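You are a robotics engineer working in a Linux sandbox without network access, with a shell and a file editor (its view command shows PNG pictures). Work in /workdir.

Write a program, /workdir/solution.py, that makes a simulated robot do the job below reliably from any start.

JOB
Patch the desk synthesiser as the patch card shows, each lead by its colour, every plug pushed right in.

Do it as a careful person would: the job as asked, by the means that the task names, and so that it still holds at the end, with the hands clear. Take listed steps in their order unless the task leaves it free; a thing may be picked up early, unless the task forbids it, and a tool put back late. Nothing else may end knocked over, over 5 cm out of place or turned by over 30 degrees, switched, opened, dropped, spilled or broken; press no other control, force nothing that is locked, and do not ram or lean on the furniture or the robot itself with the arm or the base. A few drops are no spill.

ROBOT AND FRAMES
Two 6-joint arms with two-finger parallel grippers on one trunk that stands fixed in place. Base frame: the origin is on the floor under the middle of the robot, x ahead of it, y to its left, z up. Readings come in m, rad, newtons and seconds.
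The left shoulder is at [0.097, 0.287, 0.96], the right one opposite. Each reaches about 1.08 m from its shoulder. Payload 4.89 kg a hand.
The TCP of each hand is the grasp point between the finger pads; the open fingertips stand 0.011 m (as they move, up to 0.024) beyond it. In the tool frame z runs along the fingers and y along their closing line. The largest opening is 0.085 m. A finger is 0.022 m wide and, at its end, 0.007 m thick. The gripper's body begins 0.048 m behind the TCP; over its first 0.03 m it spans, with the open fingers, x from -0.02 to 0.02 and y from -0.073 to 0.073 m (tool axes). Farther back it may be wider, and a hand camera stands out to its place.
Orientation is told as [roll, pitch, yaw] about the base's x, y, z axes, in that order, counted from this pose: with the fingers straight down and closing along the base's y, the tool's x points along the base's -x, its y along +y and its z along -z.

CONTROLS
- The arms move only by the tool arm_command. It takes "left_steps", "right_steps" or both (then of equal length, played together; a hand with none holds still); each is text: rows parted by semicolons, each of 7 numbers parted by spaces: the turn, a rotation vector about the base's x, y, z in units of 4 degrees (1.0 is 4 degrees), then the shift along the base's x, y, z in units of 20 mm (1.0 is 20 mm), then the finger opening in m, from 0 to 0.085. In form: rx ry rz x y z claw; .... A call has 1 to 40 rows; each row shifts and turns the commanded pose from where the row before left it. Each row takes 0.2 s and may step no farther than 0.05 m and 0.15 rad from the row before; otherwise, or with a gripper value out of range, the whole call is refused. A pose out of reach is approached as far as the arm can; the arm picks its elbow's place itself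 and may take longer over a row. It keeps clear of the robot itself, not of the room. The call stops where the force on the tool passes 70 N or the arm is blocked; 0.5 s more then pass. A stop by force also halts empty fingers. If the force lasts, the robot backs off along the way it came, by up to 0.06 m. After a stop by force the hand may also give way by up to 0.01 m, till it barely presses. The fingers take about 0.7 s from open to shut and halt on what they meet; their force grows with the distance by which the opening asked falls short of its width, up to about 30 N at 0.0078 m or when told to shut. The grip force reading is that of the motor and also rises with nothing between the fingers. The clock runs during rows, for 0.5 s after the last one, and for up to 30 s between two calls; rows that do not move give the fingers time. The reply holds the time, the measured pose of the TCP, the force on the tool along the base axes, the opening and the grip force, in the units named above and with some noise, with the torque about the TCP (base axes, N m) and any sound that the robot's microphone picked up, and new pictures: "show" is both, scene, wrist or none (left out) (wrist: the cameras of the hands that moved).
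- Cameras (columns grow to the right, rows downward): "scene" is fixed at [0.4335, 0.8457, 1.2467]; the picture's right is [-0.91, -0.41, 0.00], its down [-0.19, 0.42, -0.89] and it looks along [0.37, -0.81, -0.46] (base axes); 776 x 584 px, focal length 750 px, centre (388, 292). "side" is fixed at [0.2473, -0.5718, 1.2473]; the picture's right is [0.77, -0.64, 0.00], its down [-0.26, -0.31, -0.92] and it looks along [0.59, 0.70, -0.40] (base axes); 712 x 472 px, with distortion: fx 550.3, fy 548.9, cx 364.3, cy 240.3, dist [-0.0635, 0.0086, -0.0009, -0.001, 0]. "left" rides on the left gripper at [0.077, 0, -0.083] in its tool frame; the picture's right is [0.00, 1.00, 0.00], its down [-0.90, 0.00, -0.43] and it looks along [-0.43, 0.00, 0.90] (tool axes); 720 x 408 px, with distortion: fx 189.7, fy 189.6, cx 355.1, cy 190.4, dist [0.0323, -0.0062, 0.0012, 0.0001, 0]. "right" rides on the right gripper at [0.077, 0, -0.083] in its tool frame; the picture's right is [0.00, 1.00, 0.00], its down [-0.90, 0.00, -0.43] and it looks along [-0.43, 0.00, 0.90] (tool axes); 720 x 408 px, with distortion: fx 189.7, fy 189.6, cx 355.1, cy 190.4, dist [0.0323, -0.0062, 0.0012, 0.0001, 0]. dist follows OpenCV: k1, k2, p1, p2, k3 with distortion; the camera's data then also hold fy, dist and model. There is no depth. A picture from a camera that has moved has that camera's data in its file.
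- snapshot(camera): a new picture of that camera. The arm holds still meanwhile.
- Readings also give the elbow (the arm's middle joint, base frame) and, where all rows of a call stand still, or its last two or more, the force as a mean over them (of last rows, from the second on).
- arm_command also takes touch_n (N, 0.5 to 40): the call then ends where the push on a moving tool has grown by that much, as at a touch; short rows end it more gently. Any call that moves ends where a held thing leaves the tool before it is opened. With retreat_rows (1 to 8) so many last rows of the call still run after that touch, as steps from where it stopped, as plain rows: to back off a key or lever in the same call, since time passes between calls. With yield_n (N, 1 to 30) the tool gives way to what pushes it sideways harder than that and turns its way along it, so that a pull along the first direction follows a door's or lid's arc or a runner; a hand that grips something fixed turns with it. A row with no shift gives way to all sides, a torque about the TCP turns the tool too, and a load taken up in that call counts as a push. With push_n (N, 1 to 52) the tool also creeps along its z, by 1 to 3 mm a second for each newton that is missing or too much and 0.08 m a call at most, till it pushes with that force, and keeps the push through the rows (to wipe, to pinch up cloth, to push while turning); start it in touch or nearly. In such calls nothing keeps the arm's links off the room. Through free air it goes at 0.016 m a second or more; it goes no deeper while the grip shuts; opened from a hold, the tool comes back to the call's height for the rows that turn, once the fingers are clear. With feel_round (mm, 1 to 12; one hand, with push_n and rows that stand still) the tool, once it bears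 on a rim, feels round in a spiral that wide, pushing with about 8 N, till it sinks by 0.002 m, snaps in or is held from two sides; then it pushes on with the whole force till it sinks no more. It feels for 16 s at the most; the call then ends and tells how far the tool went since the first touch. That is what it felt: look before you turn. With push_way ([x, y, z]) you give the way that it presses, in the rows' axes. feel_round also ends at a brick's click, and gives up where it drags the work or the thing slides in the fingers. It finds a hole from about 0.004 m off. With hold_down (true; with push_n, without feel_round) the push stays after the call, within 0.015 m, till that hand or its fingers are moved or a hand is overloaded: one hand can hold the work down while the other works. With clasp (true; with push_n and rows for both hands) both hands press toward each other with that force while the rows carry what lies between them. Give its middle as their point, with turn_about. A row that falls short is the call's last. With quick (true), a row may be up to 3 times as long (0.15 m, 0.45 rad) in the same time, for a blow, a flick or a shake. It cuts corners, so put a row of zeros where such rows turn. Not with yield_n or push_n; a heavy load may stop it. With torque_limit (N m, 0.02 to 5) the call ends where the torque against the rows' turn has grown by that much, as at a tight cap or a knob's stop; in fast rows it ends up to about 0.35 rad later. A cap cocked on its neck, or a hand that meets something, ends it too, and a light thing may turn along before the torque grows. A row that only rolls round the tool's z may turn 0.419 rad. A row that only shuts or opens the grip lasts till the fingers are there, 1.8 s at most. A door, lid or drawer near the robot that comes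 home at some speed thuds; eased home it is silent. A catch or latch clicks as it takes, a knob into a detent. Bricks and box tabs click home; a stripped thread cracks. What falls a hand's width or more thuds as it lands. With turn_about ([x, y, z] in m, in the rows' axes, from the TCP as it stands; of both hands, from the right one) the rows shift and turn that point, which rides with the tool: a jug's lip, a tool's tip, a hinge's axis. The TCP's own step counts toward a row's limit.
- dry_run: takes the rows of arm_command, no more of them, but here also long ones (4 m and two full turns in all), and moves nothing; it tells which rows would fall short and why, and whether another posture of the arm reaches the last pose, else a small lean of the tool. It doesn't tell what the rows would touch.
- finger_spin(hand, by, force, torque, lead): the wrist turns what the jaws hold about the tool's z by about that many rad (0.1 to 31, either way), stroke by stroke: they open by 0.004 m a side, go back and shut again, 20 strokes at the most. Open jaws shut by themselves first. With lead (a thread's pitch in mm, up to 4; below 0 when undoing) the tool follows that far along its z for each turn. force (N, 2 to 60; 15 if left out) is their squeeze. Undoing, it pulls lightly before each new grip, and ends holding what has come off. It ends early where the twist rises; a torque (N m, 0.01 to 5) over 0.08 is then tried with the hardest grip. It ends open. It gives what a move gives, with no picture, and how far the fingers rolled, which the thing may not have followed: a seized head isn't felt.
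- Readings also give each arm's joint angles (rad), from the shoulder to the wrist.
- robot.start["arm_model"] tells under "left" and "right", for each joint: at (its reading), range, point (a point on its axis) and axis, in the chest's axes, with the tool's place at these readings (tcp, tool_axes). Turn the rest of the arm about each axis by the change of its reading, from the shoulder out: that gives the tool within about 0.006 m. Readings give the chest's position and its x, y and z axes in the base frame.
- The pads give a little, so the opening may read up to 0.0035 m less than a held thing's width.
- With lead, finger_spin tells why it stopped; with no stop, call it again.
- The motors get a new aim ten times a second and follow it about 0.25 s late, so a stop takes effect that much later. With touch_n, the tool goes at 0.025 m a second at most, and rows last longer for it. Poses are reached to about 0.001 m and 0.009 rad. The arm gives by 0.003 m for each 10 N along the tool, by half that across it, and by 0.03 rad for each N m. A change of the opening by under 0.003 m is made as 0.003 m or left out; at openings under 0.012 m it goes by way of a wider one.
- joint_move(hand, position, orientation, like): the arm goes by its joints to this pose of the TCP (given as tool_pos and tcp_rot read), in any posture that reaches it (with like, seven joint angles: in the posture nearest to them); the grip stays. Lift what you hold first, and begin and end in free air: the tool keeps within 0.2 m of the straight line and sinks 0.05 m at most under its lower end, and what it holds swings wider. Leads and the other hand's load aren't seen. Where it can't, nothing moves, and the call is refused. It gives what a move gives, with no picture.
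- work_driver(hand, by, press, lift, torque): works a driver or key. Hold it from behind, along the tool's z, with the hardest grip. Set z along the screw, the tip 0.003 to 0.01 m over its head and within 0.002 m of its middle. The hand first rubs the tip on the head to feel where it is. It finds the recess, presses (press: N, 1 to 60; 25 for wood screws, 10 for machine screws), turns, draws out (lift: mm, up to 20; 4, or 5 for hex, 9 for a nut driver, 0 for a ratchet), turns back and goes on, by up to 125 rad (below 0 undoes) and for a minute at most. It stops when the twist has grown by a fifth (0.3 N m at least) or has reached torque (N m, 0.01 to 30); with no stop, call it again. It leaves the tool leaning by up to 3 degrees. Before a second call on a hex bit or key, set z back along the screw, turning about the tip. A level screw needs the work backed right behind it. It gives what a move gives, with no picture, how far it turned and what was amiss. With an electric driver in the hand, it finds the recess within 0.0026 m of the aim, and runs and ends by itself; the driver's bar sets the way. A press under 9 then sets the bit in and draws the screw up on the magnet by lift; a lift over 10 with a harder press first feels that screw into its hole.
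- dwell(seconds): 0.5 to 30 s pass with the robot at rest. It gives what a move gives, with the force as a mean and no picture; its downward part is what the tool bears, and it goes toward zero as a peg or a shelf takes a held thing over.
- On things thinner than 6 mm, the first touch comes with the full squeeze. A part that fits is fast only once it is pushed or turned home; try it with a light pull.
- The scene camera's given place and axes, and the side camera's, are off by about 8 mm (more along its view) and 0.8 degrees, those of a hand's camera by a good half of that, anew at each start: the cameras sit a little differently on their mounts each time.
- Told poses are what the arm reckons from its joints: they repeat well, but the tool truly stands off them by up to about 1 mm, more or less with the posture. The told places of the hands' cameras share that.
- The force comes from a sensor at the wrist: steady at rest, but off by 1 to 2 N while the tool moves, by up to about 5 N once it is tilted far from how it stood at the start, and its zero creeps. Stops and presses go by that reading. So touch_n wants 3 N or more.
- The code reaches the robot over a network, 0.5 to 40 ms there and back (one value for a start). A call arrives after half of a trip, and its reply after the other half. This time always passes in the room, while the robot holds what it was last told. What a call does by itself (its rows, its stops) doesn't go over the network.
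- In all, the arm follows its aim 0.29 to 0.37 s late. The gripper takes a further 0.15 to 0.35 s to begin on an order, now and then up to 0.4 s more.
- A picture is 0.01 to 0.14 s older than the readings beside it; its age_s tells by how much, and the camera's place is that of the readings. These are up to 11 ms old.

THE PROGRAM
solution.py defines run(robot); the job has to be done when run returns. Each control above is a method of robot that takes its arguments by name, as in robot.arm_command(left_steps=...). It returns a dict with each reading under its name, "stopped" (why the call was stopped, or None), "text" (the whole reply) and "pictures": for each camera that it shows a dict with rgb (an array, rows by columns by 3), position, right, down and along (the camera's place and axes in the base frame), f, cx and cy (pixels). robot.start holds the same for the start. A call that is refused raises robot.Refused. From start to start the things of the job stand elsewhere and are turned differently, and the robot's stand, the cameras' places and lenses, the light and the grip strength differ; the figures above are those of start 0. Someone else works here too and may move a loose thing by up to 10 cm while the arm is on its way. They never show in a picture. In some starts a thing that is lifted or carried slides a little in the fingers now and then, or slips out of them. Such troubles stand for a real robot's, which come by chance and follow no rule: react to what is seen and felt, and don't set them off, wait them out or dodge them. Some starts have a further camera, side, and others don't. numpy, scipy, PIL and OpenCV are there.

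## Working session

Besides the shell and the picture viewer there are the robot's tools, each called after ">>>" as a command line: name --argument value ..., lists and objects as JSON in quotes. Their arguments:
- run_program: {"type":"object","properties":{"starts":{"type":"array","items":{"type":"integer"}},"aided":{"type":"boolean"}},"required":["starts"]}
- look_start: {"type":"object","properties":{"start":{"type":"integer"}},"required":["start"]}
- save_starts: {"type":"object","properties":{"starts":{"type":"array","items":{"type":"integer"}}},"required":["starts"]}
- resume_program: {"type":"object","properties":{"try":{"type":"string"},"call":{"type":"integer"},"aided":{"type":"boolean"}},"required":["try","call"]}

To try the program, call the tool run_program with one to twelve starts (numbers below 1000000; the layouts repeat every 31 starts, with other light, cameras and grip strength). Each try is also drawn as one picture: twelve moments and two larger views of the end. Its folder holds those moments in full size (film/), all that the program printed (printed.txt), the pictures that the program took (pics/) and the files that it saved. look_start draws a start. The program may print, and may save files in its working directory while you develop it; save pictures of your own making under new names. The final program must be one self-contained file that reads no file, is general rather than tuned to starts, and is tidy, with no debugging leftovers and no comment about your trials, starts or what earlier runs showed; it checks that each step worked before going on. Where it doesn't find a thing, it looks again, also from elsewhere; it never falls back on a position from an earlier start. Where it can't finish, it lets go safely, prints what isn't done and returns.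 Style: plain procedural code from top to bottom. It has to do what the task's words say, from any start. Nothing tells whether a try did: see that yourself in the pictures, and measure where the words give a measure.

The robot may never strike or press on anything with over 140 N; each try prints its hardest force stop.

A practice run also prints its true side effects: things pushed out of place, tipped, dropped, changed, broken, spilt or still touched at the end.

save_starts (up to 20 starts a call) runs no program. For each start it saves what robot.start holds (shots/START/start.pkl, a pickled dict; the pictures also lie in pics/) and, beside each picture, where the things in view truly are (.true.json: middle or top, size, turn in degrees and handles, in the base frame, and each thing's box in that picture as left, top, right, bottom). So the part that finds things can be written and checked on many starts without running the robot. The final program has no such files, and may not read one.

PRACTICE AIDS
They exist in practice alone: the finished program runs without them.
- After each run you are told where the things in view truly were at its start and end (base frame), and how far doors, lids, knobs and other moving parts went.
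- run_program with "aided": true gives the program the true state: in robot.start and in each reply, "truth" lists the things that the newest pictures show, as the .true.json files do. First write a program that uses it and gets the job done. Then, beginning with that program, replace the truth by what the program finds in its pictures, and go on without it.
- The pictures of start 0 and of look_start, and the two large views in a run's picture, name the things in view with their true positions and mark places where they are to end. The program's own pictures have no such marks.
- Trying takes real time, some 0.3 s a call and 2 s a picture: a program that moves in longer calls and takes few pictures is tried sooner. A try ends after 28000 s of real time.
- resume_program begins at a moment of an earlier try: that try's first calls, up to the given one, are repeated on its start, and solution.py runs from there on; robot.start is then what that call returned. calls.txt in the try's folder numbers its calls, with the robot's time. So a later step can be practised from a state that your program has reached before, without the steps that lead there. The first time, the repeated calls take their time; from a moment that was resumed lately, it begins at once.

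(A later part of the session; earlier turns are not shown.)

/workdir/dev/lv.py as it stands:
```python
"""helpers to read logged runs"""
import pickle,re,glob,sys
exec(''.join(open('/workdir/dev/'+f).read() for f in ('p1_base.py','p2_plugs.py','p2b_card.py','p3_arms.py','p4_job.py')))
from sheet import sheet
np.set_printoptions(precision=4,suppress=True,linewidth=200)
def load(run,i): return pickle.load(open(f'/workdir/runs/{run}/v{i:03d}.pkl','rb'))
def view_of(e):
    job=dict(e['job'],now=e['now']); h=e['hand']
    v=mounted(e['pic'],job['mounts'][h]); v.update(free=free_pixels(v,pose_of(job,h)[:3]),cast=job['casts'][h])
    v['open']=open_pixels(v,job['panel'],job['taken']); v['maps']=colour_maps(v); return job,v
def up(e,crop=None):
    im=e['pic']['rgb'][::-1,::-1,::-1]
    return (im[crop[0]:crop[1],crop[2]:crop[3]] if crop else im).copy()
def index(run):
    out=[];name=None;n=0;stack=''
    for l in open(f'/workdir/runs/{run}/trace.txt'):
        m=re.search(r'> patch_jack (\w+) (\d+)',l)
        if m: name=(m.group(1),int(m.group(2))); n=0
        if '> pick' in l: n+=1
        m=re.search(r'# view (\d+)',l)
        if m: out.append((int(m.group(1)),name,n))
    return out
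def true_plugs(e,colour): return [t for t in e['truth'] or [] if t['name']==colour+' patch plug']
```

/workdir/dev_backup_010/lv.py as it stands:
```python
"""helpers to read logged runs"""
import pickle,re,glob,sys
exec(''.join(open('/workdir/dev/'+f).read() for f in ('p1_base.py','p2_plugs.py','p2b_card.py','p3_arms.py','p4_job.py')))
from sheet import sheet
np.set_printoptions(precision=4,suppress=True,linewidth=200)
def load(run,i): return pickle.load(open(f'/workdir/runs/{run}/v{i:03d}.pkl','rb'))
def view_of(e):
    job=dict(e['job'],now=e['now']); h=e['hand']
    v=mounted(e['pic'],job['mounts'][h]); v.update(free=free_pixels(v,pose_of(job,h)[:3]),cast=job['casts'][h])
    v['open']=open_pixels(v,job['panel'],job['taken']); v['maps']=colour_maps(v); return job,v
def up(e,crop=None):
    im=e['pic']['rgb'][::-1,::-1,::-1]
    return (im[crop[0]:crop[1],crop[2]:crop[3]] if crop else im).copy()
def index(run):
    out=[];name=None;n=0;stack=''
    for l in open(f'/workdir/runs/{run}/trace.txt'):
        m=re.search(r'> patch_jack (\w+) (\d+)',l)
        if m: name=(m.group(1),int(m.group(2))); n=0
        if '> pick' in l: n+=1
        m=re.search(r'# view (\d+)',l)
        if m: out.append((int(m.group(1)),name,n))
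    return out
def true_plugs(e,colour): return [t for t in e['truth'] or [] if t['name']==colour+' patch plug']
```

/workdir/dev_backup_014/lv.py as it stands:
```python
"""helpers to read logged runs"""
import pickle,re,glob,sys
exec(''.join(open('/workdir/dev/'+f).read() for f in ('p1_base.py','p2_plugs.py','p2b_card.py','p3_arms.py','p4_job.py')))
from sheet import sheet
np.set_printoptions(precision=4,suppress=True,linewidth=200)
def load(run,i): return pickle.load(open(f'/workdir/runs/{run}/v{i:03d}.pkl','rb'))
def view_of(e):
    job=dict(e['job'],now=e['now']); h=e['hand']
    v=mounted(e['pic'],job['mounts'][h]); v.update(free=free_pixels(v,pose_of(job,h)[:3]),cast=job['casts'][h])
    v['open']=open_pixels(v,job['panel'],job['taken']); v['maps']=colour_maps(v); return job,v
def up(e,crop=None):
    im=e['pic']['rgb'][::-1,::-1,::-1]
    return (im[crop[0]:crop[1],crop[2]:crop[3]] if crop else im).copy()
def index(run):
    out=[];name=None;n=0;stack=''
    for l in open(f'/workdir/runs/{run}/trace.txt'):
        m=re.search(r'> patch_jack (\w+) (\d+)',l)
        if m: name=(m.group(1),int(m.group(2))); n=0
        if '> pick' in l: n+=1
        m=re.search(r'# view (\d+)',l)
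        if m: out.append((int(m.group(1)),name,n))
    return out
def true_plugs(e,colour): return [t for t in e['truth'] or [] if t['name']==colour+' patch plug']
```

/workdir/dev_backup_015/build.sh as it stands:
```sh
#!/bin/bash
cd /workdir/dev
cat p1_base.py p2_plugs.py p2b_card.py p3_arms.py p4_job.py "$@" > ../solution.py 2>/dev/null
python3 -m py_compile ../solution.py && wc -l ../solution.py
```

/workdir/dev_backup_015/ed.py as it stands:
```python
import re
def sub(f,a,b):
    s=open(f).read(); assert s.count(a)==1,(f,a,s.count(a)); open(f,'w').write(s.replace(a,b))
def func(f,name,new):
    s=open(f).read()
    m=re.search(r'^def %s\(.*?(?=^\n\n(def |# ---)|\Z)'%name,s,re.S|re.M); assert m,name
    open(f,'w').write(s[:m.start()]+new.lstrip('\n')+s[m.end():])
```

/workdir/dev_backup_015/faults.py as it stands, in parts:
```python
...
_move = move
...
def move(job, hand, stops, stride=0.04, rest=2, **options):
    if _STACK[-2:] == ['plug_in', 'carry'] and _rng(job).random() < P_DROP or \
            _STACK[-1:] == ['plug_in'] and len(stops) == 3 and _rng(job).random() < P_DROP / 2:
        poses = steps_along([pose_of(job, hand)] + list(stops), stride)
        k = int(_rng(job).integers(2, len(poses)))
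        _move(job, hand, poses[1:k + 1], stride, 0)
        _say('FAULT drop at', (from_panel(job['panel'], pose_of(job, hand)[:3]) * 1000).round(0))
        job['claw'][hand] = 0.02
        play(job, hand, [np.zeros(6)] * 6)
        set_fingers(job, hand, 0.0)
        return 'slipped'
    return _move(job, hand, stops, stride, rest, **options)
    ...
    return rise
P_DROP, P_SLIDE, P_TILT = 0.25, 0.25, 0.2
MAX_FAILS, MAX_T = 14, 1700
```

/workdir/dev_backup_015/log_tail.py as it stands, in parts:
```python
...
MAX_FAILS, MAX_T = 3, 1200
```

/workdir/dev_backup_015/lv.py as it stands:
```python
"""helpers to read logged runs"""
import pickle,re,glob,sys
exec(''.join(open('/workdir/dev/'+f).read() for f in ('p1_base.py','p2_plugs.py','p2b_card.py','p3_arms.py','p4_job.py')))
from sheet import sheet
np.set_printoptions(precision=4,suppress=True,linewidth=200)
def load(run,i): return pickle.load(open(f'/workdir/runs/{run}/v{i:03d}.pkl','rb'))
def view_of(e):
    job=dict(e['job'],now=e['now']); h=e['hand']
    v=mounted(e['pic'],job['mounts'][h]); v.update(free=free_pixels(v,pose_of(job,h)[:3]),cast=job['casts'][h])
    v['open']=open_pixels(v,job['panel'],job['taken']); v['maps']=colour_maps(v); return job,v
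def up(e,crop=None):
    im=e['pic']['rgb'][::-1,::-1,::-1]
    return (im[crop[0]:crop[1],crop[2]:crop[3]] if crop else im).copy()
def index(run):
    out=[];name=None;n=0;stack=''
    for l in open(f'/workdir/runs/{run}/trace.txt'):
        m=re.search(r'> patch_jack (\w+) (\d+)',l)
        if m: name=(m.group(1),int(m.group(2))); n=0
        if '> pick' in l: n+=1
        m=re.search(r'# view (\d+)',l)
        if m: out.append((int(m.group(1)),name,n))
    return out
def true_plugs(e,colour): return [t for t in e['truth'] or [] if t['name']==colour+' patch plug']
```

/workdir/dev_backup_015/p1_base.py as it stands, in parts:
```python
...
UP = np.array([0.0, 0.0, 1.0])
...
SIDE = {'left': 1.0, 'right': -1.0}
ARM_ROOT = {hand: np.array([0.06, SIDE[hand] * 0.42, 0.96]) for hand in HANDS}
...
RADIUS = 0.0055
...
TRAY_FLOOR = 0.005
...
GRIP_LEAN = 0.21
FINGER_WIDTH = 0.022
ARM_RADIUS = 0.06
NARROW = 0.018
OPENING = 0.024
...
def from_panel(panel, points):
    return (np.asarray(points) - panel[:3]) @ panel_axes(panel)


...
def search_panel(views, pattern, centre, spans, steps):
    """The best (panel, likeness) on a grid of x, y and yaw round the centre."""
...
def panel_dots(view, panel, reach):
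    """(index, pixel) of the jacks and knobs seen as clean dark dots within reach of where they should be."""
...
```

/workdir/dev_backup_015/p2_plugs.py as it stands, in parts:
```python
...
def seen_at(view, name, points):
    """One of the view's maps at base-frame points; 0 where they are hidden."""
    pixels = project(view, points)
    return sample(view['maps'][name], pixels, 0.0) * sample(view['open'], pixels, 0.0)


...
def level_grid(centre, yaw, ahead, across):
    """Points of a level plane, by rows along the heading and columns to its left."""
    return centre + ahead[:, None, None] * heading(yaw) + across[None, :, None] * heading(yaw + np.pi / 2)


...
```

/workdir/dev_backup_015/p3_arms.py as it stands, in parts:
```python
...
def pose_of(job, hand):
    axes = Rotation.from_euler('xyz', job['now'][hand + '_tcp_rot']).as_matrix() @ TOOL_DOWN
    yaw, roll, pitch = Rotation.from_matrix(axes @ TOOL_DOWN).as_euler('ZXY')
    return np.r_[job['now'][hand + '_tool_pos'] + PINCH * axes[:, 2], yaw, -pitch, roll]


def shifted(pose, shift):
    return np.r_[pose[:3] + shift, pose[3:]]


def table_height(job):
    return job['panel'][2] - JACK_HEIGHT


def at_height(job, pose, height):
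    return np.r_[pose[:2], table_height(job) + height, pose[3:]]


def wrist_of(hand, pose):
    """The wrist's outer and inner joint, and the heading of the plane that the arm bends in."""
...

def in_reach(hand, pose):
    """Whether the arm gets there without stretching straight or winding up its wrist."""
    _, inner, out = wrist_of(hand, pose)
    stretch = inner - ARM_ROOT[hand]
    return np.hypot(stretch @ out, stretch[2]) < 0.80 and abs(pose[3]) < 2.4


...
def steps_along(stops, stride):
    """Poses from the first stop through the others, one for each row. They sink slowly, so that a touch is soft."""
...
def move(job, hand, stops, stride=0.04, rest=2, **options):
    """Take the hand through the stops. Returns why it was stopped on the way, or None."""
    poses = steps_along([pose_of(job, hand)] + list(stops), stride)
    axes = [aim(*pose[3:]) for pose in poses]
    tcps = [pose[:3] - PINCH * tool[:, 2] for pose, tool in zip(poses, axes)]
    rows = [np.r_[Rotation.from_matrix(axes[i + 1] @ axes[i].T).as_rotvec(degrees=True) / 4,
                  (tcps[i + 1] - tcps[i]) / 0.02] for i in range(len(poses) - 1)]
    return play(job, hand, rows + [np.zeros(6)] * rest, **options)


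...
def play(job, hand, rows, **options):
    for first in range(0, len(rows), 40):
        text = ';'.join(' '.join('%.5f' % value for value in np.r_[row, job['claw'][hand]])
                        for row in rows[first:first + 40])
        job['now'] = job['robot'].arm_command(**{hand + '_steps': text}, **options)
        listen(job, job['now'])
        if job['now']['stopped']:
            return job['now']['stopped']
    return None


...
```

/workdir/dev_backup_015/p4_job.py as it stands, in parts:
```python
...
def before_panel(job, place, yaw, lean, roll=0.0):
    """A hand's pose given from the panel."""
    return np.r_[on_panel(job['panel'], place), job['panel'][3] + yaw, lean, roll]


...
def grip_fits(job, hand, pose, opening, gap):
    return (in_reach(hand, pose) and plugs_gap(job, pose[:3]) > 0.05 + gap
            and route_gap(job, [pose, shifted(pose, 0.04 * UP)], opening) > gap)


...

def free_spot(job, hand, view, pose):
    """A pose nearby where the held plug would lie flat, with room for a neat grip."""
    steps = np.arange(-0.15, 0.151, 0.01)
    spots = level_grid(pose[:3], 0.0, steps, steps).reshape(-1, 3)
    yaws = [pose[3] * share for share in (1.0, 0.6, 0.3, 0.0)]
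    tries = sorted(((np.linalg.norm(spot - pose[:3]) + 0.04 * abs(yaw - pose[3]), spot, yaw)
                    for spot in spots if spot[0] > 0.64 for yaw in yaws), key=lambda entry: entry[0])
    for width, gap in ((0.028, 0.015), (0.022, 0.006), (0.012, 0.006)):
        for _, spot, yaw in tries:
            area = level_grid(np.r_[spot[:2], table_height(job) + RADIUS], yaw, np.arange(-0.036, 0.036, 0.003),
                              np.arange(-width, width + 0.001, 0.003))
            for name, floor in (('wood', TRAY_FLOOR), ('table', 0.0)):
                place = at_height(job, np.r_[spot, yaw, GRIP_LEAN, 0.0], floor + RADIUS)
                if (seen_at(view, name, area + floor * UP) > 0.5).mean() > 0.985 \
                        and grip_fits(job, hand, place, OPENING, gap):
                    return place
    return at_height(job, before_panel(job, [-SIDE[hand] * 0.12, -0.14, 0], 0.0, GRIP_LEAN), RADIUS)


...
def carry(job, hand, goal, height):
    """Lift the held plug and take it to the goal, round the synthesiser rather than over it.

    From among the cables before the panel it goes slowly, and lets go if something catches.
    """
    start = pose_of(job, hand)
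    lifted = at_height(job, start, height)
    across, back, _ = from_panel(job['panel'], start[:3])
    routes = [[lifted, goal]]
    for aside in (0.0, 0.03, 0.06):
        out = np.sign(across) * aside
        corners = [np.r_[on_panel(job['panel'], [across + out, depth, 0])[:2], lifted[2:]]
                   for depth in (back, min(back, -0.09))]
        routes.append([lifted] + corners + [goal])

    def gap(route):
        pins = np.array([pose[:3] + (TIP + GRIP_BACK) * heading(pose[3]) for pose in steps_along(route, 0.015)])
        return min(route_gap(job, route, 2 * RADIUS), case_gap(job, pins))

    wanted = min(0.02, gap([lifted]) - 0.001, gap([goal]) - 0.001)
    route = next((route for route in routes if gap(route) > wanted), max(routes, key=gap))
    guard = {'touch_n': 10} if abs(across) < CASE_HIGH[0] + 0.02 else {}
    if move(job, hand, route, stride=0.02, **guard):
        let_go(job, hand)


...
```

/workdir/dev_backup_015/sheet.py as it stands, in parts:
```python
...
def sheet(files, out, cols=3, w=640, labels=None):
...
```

View /workdir/runs/015_start98/film.png

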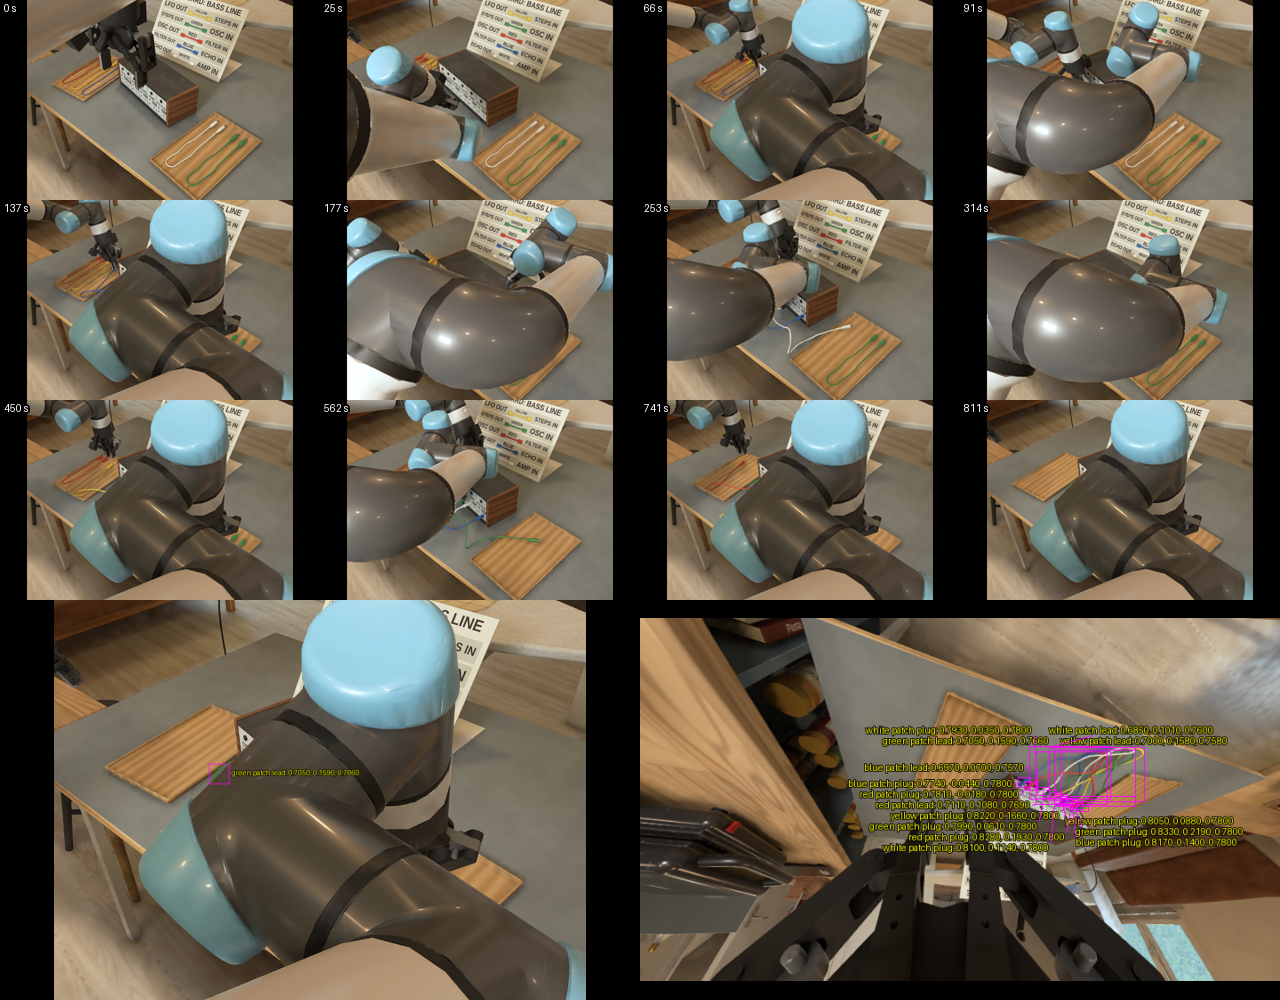

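```bash
cd /workdir/runs/015_start98; ls | grep -v '^v[0-9]' ; cat printed.txt; head -c 600 calls.txt; ls film pics | head -30; grep -n "U?\|update_panel None" ../015_start99/trace.txt
```

```text
calls.txt
film
film.png
pics
printed.txt
solution.py
trace.txt
fails 0 real 1685
1 2.1 s arm_command
2 2.1 s snapshot
3 5.4 s arm_command
4 5.4 s snapshot
5 10.8 s arm_command
6 10.8 s snapshot
7 13.5 s arm_command
8 13.5 s snapshot
9 16.0 s arm_command
10 16.0 s snapshot
11 18.5 s arm_command
12 18.5 s snapshot
13 20.8 s arm_command
14 25.1 s arm_command
15 25.1 s snapshot
16 27.7 s arm_command
17 27.8 s snapshot
18 30.2 s arm_command
19 30.3 s snapshot
20 32.7 s arm_command
21 32.8 s snapshot
22 36.3 s arm_command
23 36.3 s snapshot
24 41.8 s arm_command
25 41.8 s snapshot
26 46.3 s arm_command
27 50.2 s arm_command
28 50.2 s snapshot
29 53.7 s arm_command
30 53.7 s snapfilm:
00_0s.png
01_25s.png
02_66s.png
03_91s.png
04_137s.png
05_177s.png
06_253s.png
07_314s.png
08_450s.png
09_562s.png
10_741s.png
11_811s.png

pics:
000_left.json
000_left.png
000_right.json
000_right.png
000_scene.json
000_scene.png
000_side.json
000_side.png
002_left.json
002_left.png
005_right.json
005_right.png
008_left.json
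008_left.png
010_left.json
132:      < update_panel None
```

```bash
cd /workdir/runs/015_start99; sed -n 100,140p trace.txt | cut -c1-190
```

```text
    < overview <d>
    > loose_plugs <d> blue [0.9150 0.2772 0.7522] 0.2400 call 61 t 119.4 real 203
    < loose_plugs ([0.8918 0.2399 0.7522 0.1142 0.0000])
    > close_look blue [0.8918 0.2399 0.7522 0.1142 0.0000] call 61 t 119.4 real 204
       # view 20
      > loose_plugs <d> blue [0.8918 0.2399 0.7522 0.1142 0.0000] 0.0600 call 63 t 122.8 real 208
      < loose_plugs ([0.8918 0.2396 0.7522 0.1116 0.0000])
    < close_look (left, <d>, [0.8918 0.2396 0.7522 0.1116 0.0000])
    > choose_grip left <d> [0.8918 0.2396 0.7522 0.1116 0.0000] call 63 t 122.8 real 208
    < choose_grip ([0.8888 0.2393 0.7522 0.1116 0.0300 -0.4000], 0.0180, False)
    > pick left [0.8918 0.2396 0.7522 0.1116 0.0000] [0.8888 0.2393 0.7522 0.1116 0.0300 -0.4000] 0.0180 call 63 t 122.8 real 208
       . l 13 P [-202.    72.8    0.3] [  6.4   1.6 -23. ] F [0.6, 0.9, 0.6] w 0.0175  
      > feel_floor left [0.8888 0.2393 0.7522 0.1116 0.0300 -0.4000] 0.7467 call 64 t 126.4 real 211
         . l 19 P [-201.2   73.4  -26.8] [  6.4   1.6 -23. ] F [0.9, 0.8, 1.2] w 0.0175 stopped in row 16 (left hand): the force on the tool changed by as muc 
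      < feel_floor 0.7457
       . l 1 P [-201.3   73.4  -26.9] [  6.4   1.6 -23. ] F [0.5, 0.5, 2.6] w 0.0173  
       . l 3 P [-201.8   73.   -27.8] [  6.4   1.6 -23. ] F [0.4, 0.6, 0.7] w 0.0103  
    < pick -0.0027
    > lay_down left <d> 0.0350 call 68 t 133.9 real 222
      > free_spot left <d> [0.8888 0.2394 0.7539 0.1120 0.0282 -0.4009] call 68 t 133.9 real 222
      < free_spot [1.0088 0.3694 0.7472 0.1120 0.2100 0.0000]
      > carry left [1.0088 0.3694 0.7767 0.1120 0.0282 -0.4009] 0.0350 call 68 t 133.9 real 222
      < carry None
      > feel_floor left [1.0088 0.3694 0.7472 0.1120 0.0282 -0.4009] 0.7417 call 69 t 137.4 real 233
         . l 26 P [-321.5  199.9  -32.5] [  6.5   2.3 -23.2] F [0.7, 0.8, 0.9] w 0.0103 stopped in row 22 (left hand): the force on the tool changed by as muc 
      < feel_floor 0.7413
    < lay_down [1.0046 0.3769 0.7705]
    > check_jacks left call 74 t 147.4 real 263
      > update_panel left call 75 t 148.5 real 264
         # view 21
         # view 22
         # view 23
      < update_panel None
    < check_jacks None
    > overview [1.0046 0.3769 0.7705] call 80 t 152.6 real 271
       # view 24
    < overview <d>
    > loose_plugs <d> blue [1.0046 0.3769 0.7705] 0.2400 call 82 t 155.1 real 274
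    < loose_plugs ([1.0077 0.3657 0.7472 0.4110 0.0000])
    > close_look blue [1.0077 0.3657 0.7472 0.4110 0.0000] call 82 t 155.1 real 275
       # view 25
```

```bash
cd /workdir/dev; cat > k13.py <<'EOF'
exec(open("lv.py").read())
run=sys.argv[1]; ims=[];lab=[]
for i in map(int,sys.argv[2:]):
    e=load(run,i); job,v=view_of(e)
    front=job['front']; panel=job['panel']
    rough=panel
    for step in (0.003, 0.001):
        rough, likeness = search_panel([v], front, rough, np.array([3, 3, 24]) * step, np.array([1, 1, 8]) * step)
    print(i,e['tag'],from_panel(panel,pose_of(job,e['hand'])[:3]),likeness,rough-panel,[d for d,_ in panel_dots(v,rough,0.003)])
    ims.append(up(e)); lab.append(str(i))
sheet(ims,'/workdir/view/k13.png',cols=2,w=720,labels=lab)
EOF
python3 k13.py 015_start99 20 21 22 23
```

```text
20 patch_jack/close_look [-0.2023  0.0912  0.0708] 0.22879204697288966 [0.009 0.01  0.    0.   ] []
21 patch_jack/check_jacks/update_panel [-0.3298  0.1963  0.0355] 0.0 [-0.012 -0.012  0.    -0.096] []
22 patch_jack/check_jacks/update_panel [-0.3298  0.1465  0.0557] 0.28293490627896056 [0.009 0.002 0.    0.088] []
23 patch_jack/check_jacks/update_panel [-0.3304  0.0964  0.0757] 0.2225352413029215 [-0.012 -0.009  0.     0.   ] []
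```

View /workdir/view/k13.png

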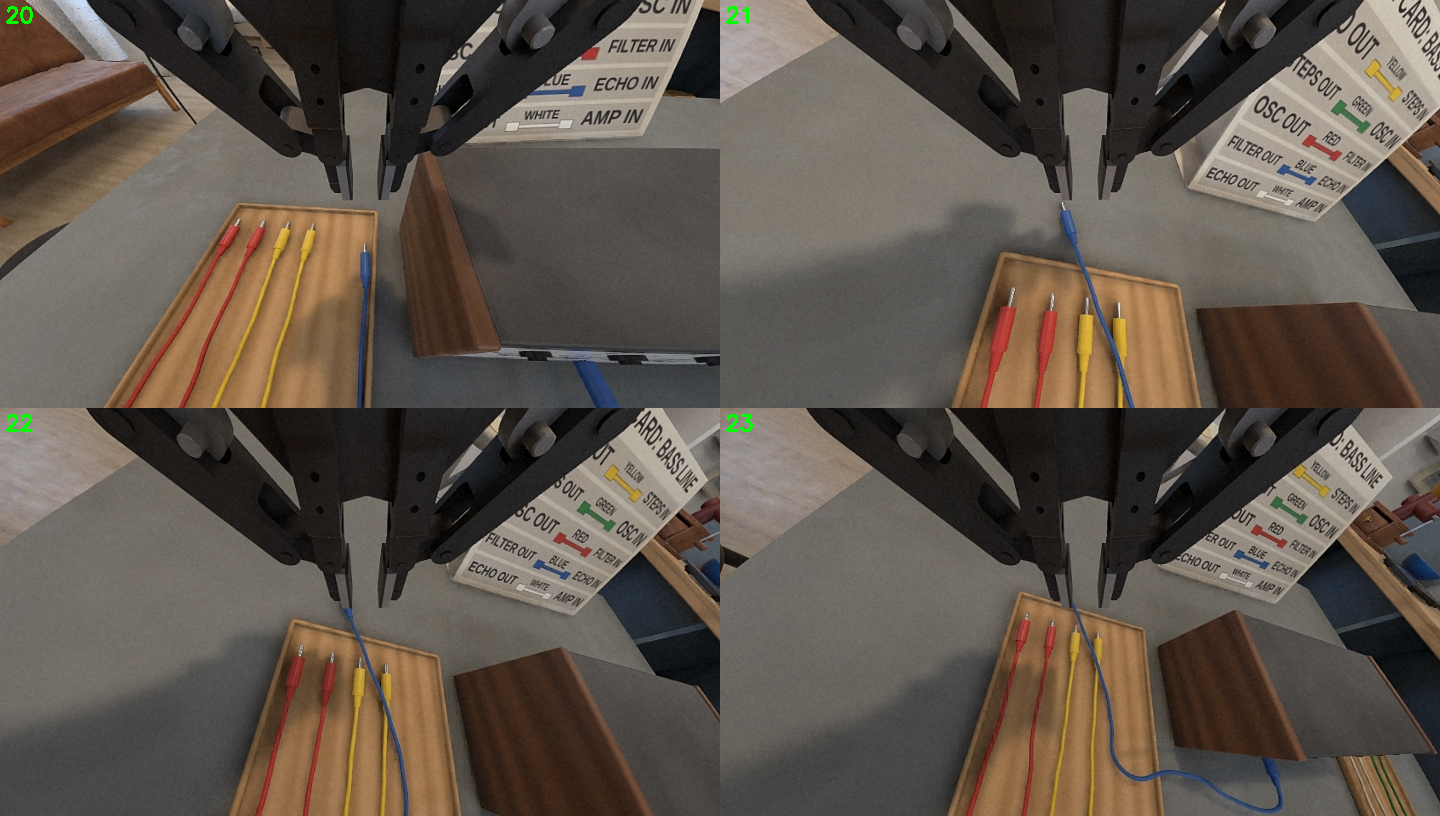

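```bash
cd /workdir/dev; cat > k14.py <<'EOF'
exec(open("lv.py").read())
e=load(sys.argv[1],int(sys.argv[2])); print(e['now']['text'][:900]); print(e['now']['stopped'])
job,v=view_of(e); P=pose_of(job,e['hand']); print(P)
EOF
python3 k14.py 015_start99 21; sed -n 72,82p ../runs/015_start99/calls.txt; sed -n 126,133p ../runs/015_start99/trace.txt | cut -c1-200
```

```text
t: 148.5
left_tool_pos: [1.0002, 0.3845, 0.8365]
left_tcp_rot: [-0.405, -0.038, 0.131]
left_force: [1.1, 1.1, -1.1]
left_torque: [-0.15, 0.13, -0.09]
left_grip_width: 0.0184
left_grip_force: 0.1
left_joint angles: [-0.209, 1.442, 0.0, 0.019, 1.466, 1.164, -0.086]
left_elbow: [0.4739, 0.501, 1.0151]
left hand out of reach, approached as far as the arm can: row 2 (row 2: joint 3 at its end (1 is at the shoulder); short by 0.024 m and 0.0 rad)
right_tool_pos: [0.5914, -0.3022, 1.0363]
right_tcp_rot: [-0.002, -0.445, 0.3]
right_force: [0.1, -0.7, 0.1]
right_torque: [0.1, 0.01, 0.03]
right_grip_width: 0.024
right_grip_force: 0.2
right_joint angles: [-0.11, -0.059, 0.0, 2.079, 2.433, 1.4, -0.374]
right_elbow: [0.036, -0.41, 1.3842]
left joints allow a turn about the tool's z of: [2.967, -3.142]
chest position: [0.0, 0.0001, 0.96]
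chest axes: [[1.0, 0.0, 0.0], [0.0, 1.0, 0.0], [0.0, 0.0, 1.0]]
None
[ 1.002   0.3764  0.8172  0.1147  0.0413 -0.4047]
72 144.4 s arm_command
73 146.1 s arm_command
74 147.4 s arm_command
75 148.5 s arm_command
76 148.5 s snapshot
77 150.6 s arm_command
78 150.6 s snapshot
79 152.6 s arm_command
80 152.6 s snapshot
81 155.1 s arm_command
82 155.1 s snapshot
    < lay_down [1.0046 0.3769 0.7705]
    > check_jacks left call 74 t 147.4 real 263
      > update_panel left call 75 t 148.5 real 264
         # view 21
         # view 22
         # view 23
      < update_panel None
    < check_jacks None
```

```bash
cd /workdir/dev; cat > k15.py <<'EOF'
exec(open("lv.py").read())
import os
def nums(s): return np.array([float(x) for x in s.split()])
def cases(runs):
    for run in runs:
        L=open(f'/workdir/runs/{run}/trace.txt').read().splitlines(); last=None
        for k,l in enumerate(L):
            m=re.search(r'# view (\d+)',l)
            if m: last=int(m.group(1))
            m=re.search(r'> free_spot (\w+) <d> \[(.*?)\]',l)
            if m: yield run,last,m.group(1),nums(m.group(2)),nums(re.search(r'\[(.*?)\]',L[k+1]).group(1))
if __name__=='__main__':
    import time
    for run,i,hand,pose,old in cases([r for r in sorted(os.listdir('../runs')) if r[:3] in sys.argv[1:]]):
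        e=load(run,i); job,v=view_of(e); t=time.time(); new=free_spot(job,hand,v,pose)
        print(run,i,hand[0],'roll %.2f'%pose[5],'old',((old-pose)[:4]*1000).round(0),'new',((new-pose)[:4]*1000).round(0),'%.1fs'%(time.time()-t))
EOF
python3 k15.py 013 015
```

```text
015_start100 20 l roll -0.29 old [-20.  40.  -2.   0.] new [-20.  40.  -2.   0.] 0.1s
015_start100 65 l roll 0.29 old [ 0. 50. -7.  0.] new [ 0. 50. -7.  0.] 0.1s
015_start102 20 r roll 0.28 old [-20. -30.  -1.   0.] new [-20. -30.  -1.   0.] 0.0s
015_start102 35 l roll -0.29 old [-30.  30.  -2.   0.] new [-30.  30.  -2.   0.] 0.0s
015_start102 68 l roll 0.28 old [ 0. 50. -6.  0.] new [ 0. 50. -6.  0.] 0.1s
015_start103 20 r roll 0.28 old [-10. -30.  -1.   0.] new [-10. -30.  -1.   0.] 0.0s
015_start103 35 l roll -0.28 old [-40.  30.  -2.   0.] new [-40.  30.  -2.   0.] 0.1s
015_start103 68 l roll 0.27 old [ 0. 50. -7.  0.] new [ 0. 50. -7.  0.] 0.1s
015_start104 20 l roll -0.40 old [-20.  40.  -2.   0.] new [-20.  40.  -2.   0.] 0.1s
015_start104 65 l roll 0.28 old [ 0. 50. -7.  0.] new [ 0. 50. -7.  0.] 0.1s
015_start95 20 r roll 0.28 old [-20. -30.  -1.   0.] new [-20. -30.  -1.   0.] 0.0s
015_start95 35 l roll -0.28 old [-20.  30.  -2.   0.] new [-20.  30.  -2.   0.] 0.0s
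015_start95 68 l roll 0.29 old [ 0. 50. -6.  0.] new [ 0. 50. -7.  0.] 0.1s
015_start97 20 r roll 0.28 old [-20. -30.  -2.   0.] new [-20. -30.  -2.   0.] 0.0s
015_start97 35 l roll -0.28 old [-40.  30.  -2.   0.] new [-40.  30.  -2.   0.] 0.1s
015_start97 68 l roll 0.28 old [ 0. 50. -7.  0.] new [ 0. 50. -7.  0.] 0.1s
015_start98 20 l roll -0.29 old [ 0. 30. -2.  0.] new [ 0. 30. -2.  0.] 0.7s
015_start98 35 r roll 0.28 old [-10. -30.  -1.   0.] new [-10. -30.  -1.   0.] 0.0s
015_start98 68 l roll 0.28 old [ 0. 50. -7.  0.] new [ 0. 50. -7.  0.] 0.1s
015_start99 20 l roll -0.40 old [120. 130.  -7.   0.] new [120. 130.  -7.   0.] 0.6s
015_start99 67 l roll 0.27 old [ 0. 50. -6.  0.] new [ 0. 50. -6.  0.] 0.1s
```

```bash
cd /workdir/dev; cat > e1.py <<'EOF'
exec(open('ed.py').read())
func('p3_arms.py','in_reach','''
def overstretch(hand, pose):
    """How far the pose lies beyond the reach of a slightly bent arm, and the level direction in which it does."""
    _, inner, out = wrist_of(hand, pose)
    stretch = inner - ARM_ROOT[hand]
    return stretch @ out - np.sqrt(max(ARM_LENGTH ** 2 - stretch[2] ** 2, 0)), out


def in_reach(hand, pose):
    """Whether the arm gets there without stretching straight or winding up its wrist."""
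    return overstretch(hand, pose)[0] < 0 and abs(pose[3]) < 2.4


def drawn_in(hand, pose):
    """The pose, shifted toward the shoulder where the arm would fall short of it."""
    excess, out = overstretch(hand, pose)
    return shifted(pose, -max(excess - 0.006, 0) * out)
''')
sub('p1_base.py','ARM_RADIUS = 0.06\n','ARM_LENGTH = 0.80\nARM_RADIUS = 0.06\n')
sub('p3_arms.py',"steps_along([pose_of(job, hand)] + list(stops), stride)","steps_along([pose_of(job, hand)] + [drawn_in(hand, stop) for stop in stops], stride)")
sub('p3_arms.py',"""        if job['now']['stopped']:
            return job['now']['stopped']
""","""        if job['now']['stopped'] or 'out of reach' in job['now']['text']:
            return job['now']['stopped'] or 'out of reach'
""")
sub('p4_job.py',"    if move(job, hand, route, stride=0.02, **guard):\n","    if move(job, hand, route, stride=0.02, **guard) and guard:\n")
func('p4_job.py','free_spot','''
def free_spot(job, hand, view, pose):
    """A pose nearby where the held plug would lie flat, with room for a neat grip."""
    spots = level_grid(pose[:3], 0.0, np.arange(-0.15, 0.031, 0.01), np.arange(-0.15, 0.151, 0.01)).reshape(-1, 3)
    tries = [(cost + np.linalg.norm(spot - pose[:3]) + 0.04 * abs(yaw - pose[3]), spot, yaw, width, gap)
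             for spot in spots if spot[0] > 0.64 for yaw in pose[3] * np.array([1.0, 0.6, 0.3, 0.0])
             for cost, width, gap in ((0.0, 0.028, 0.015), (0.07, 0.022, 0.006), (0.3, 0.012, 0.006))]
    for _, spot, yaw, width, gap in sorted(tries, key=lambda entry: entry[0]):
        area = level_grid(np.r_[spot[:2], table_height(job) + RADIUS], yaw, np.arange(-0.036, 0.036, 0.003),
                          np.arange(-width, width + 0.001, 0.003))
        for name, floor in (('wood', TRAY_FLOOR), ('table', 0.0)):
            place = at_height(job, np.r_[spot, yaw, GRIP_LEAN, 0.0], floor + RADIUS)
            free = (seen_at(view, name, area + floor * UP) > 0.5).mean() > 0.985
            if free and grip_fits(job, hand, place, OPENING, gap):
                return place
    return at_height(job, before_panel(job, [-SIDE[hand] * 0.12, -0.14, 0], 0.0, GRIP_LEAN), RADIUS)
''')
sub('faults.py','P_DROP, P_SLIDE, P_TILT = 0.25, 0.25, 0.2\nMAX_FAILS, MAX_T = 14, 1700','P_DROP, P_SLIDE, P_TILT = 0.11, 0.14, 0.12\nMAX_FAILS, MAX_T = 14, 1800')
sub('faults.py',"        _move(job, hand, poses[1:k + 1], stride, 0)\n","        _move(job, hand, poses[1:k + 1], stride, 0)\n")
EOF
python3 e1.py; python3 k15.py 015 | cut -c1-120; ./build.sh log_tail.py faults.py
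```

```text
015_start100 20 l roll -0.29 old [-20.  40.  -2.   0.] new [-20.  40.  -2.   0.] 0.1s
015_start100 65 l roll 0.29 old [ 0. 50. -7.  0.] new [ 0. 50. -7.  0.] 0.1s
015_start102 20 r roll 0.28 old [-20. -30.  -1.   0.] new [-20. -30.  -1.   0.] 0.0s
015_start102 35 l roll -0.29 old [-30.  30.  -2.   0.] new [-30.  30.  -2.   0.] 0.1s
015_start102 68 l roll 0.28 old [ 0. 50. -6.  0.] new [ 0. 50. -6.  0.] 0.1s
015_start103 20 r roll 0.28 old [-10. -30.  -1.   0.] new [-10. -30.  -1.   0.] 0.0s
015_start103 35 l roll -0.28 old [-40.  30.  -2.   0.] new [-40.  30.  -2.   0.] 0.1s
015_start103 68 l roll 0.27 old [ 0. 50. -7.  0.] new [ 0. 50. -7.  0.] 0.1s
015_start104 20 l roll -0.40 old [-20.  40.  -2.   0.] new [-20.  40.  -2.   0.] 0.1s
015_start104 65 l roll 0.28 old [ 0. 50. -7.  0.] new [ 0. 50. -7.  0.] 0.1s
015_start95 20 r roll 0.28 old [-20. -30.  -1.   0.] new [-20. -30.  -1.   0.] 0.0s
015_start95 35 l roll -0.28 old [-20.  30.  -2.   0.] new [-20.  30.  -2.   0.] 0.0s
015_start95 68 l roll 0.29 old [ 0. 50. -6.  0.] new [ 0. 50. -7.  0.] 0.1s
015_start97 20 r roll 0.28 old [-20. -30.  -2.   0.] new [-20. -30.  -2.   0.] 0.0s
015_start97 35 l roll -0.28 old [-40.  30.  -2.   0.] new [-40.  30.  -2.   0.] 0.1s
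015_start97 68 l roll 0.28 old [ 0. 50. -7.  0.] new [ 0. 50. -7.  0.] 0.1s
015_start98 20 l roll -0.29 old [ 0. 30. -2.  0.] new [ 0. 30. -2.  0.] 0.2s
015_start98 35 r roll 0.28 old [-10. -30.  -1.   0.] new [-10. -30.  -1.   0.] 0.0s
015_start98 68 l roll 0.28 old [ 0. 50. -7.  0.] new [ 0. 50. -7.  0.] 0.1s
015_start99 20 l roll -0.40 old [120. 130.  -7.   0.] new [-10.  30.  -2. -45.] 0.2s
015_start99 67 l roll 0.27 old [ 0. 50. -6.  0.] new [ 0. 50. -6.  0.] 0.1s
1442 ../solution.py
```

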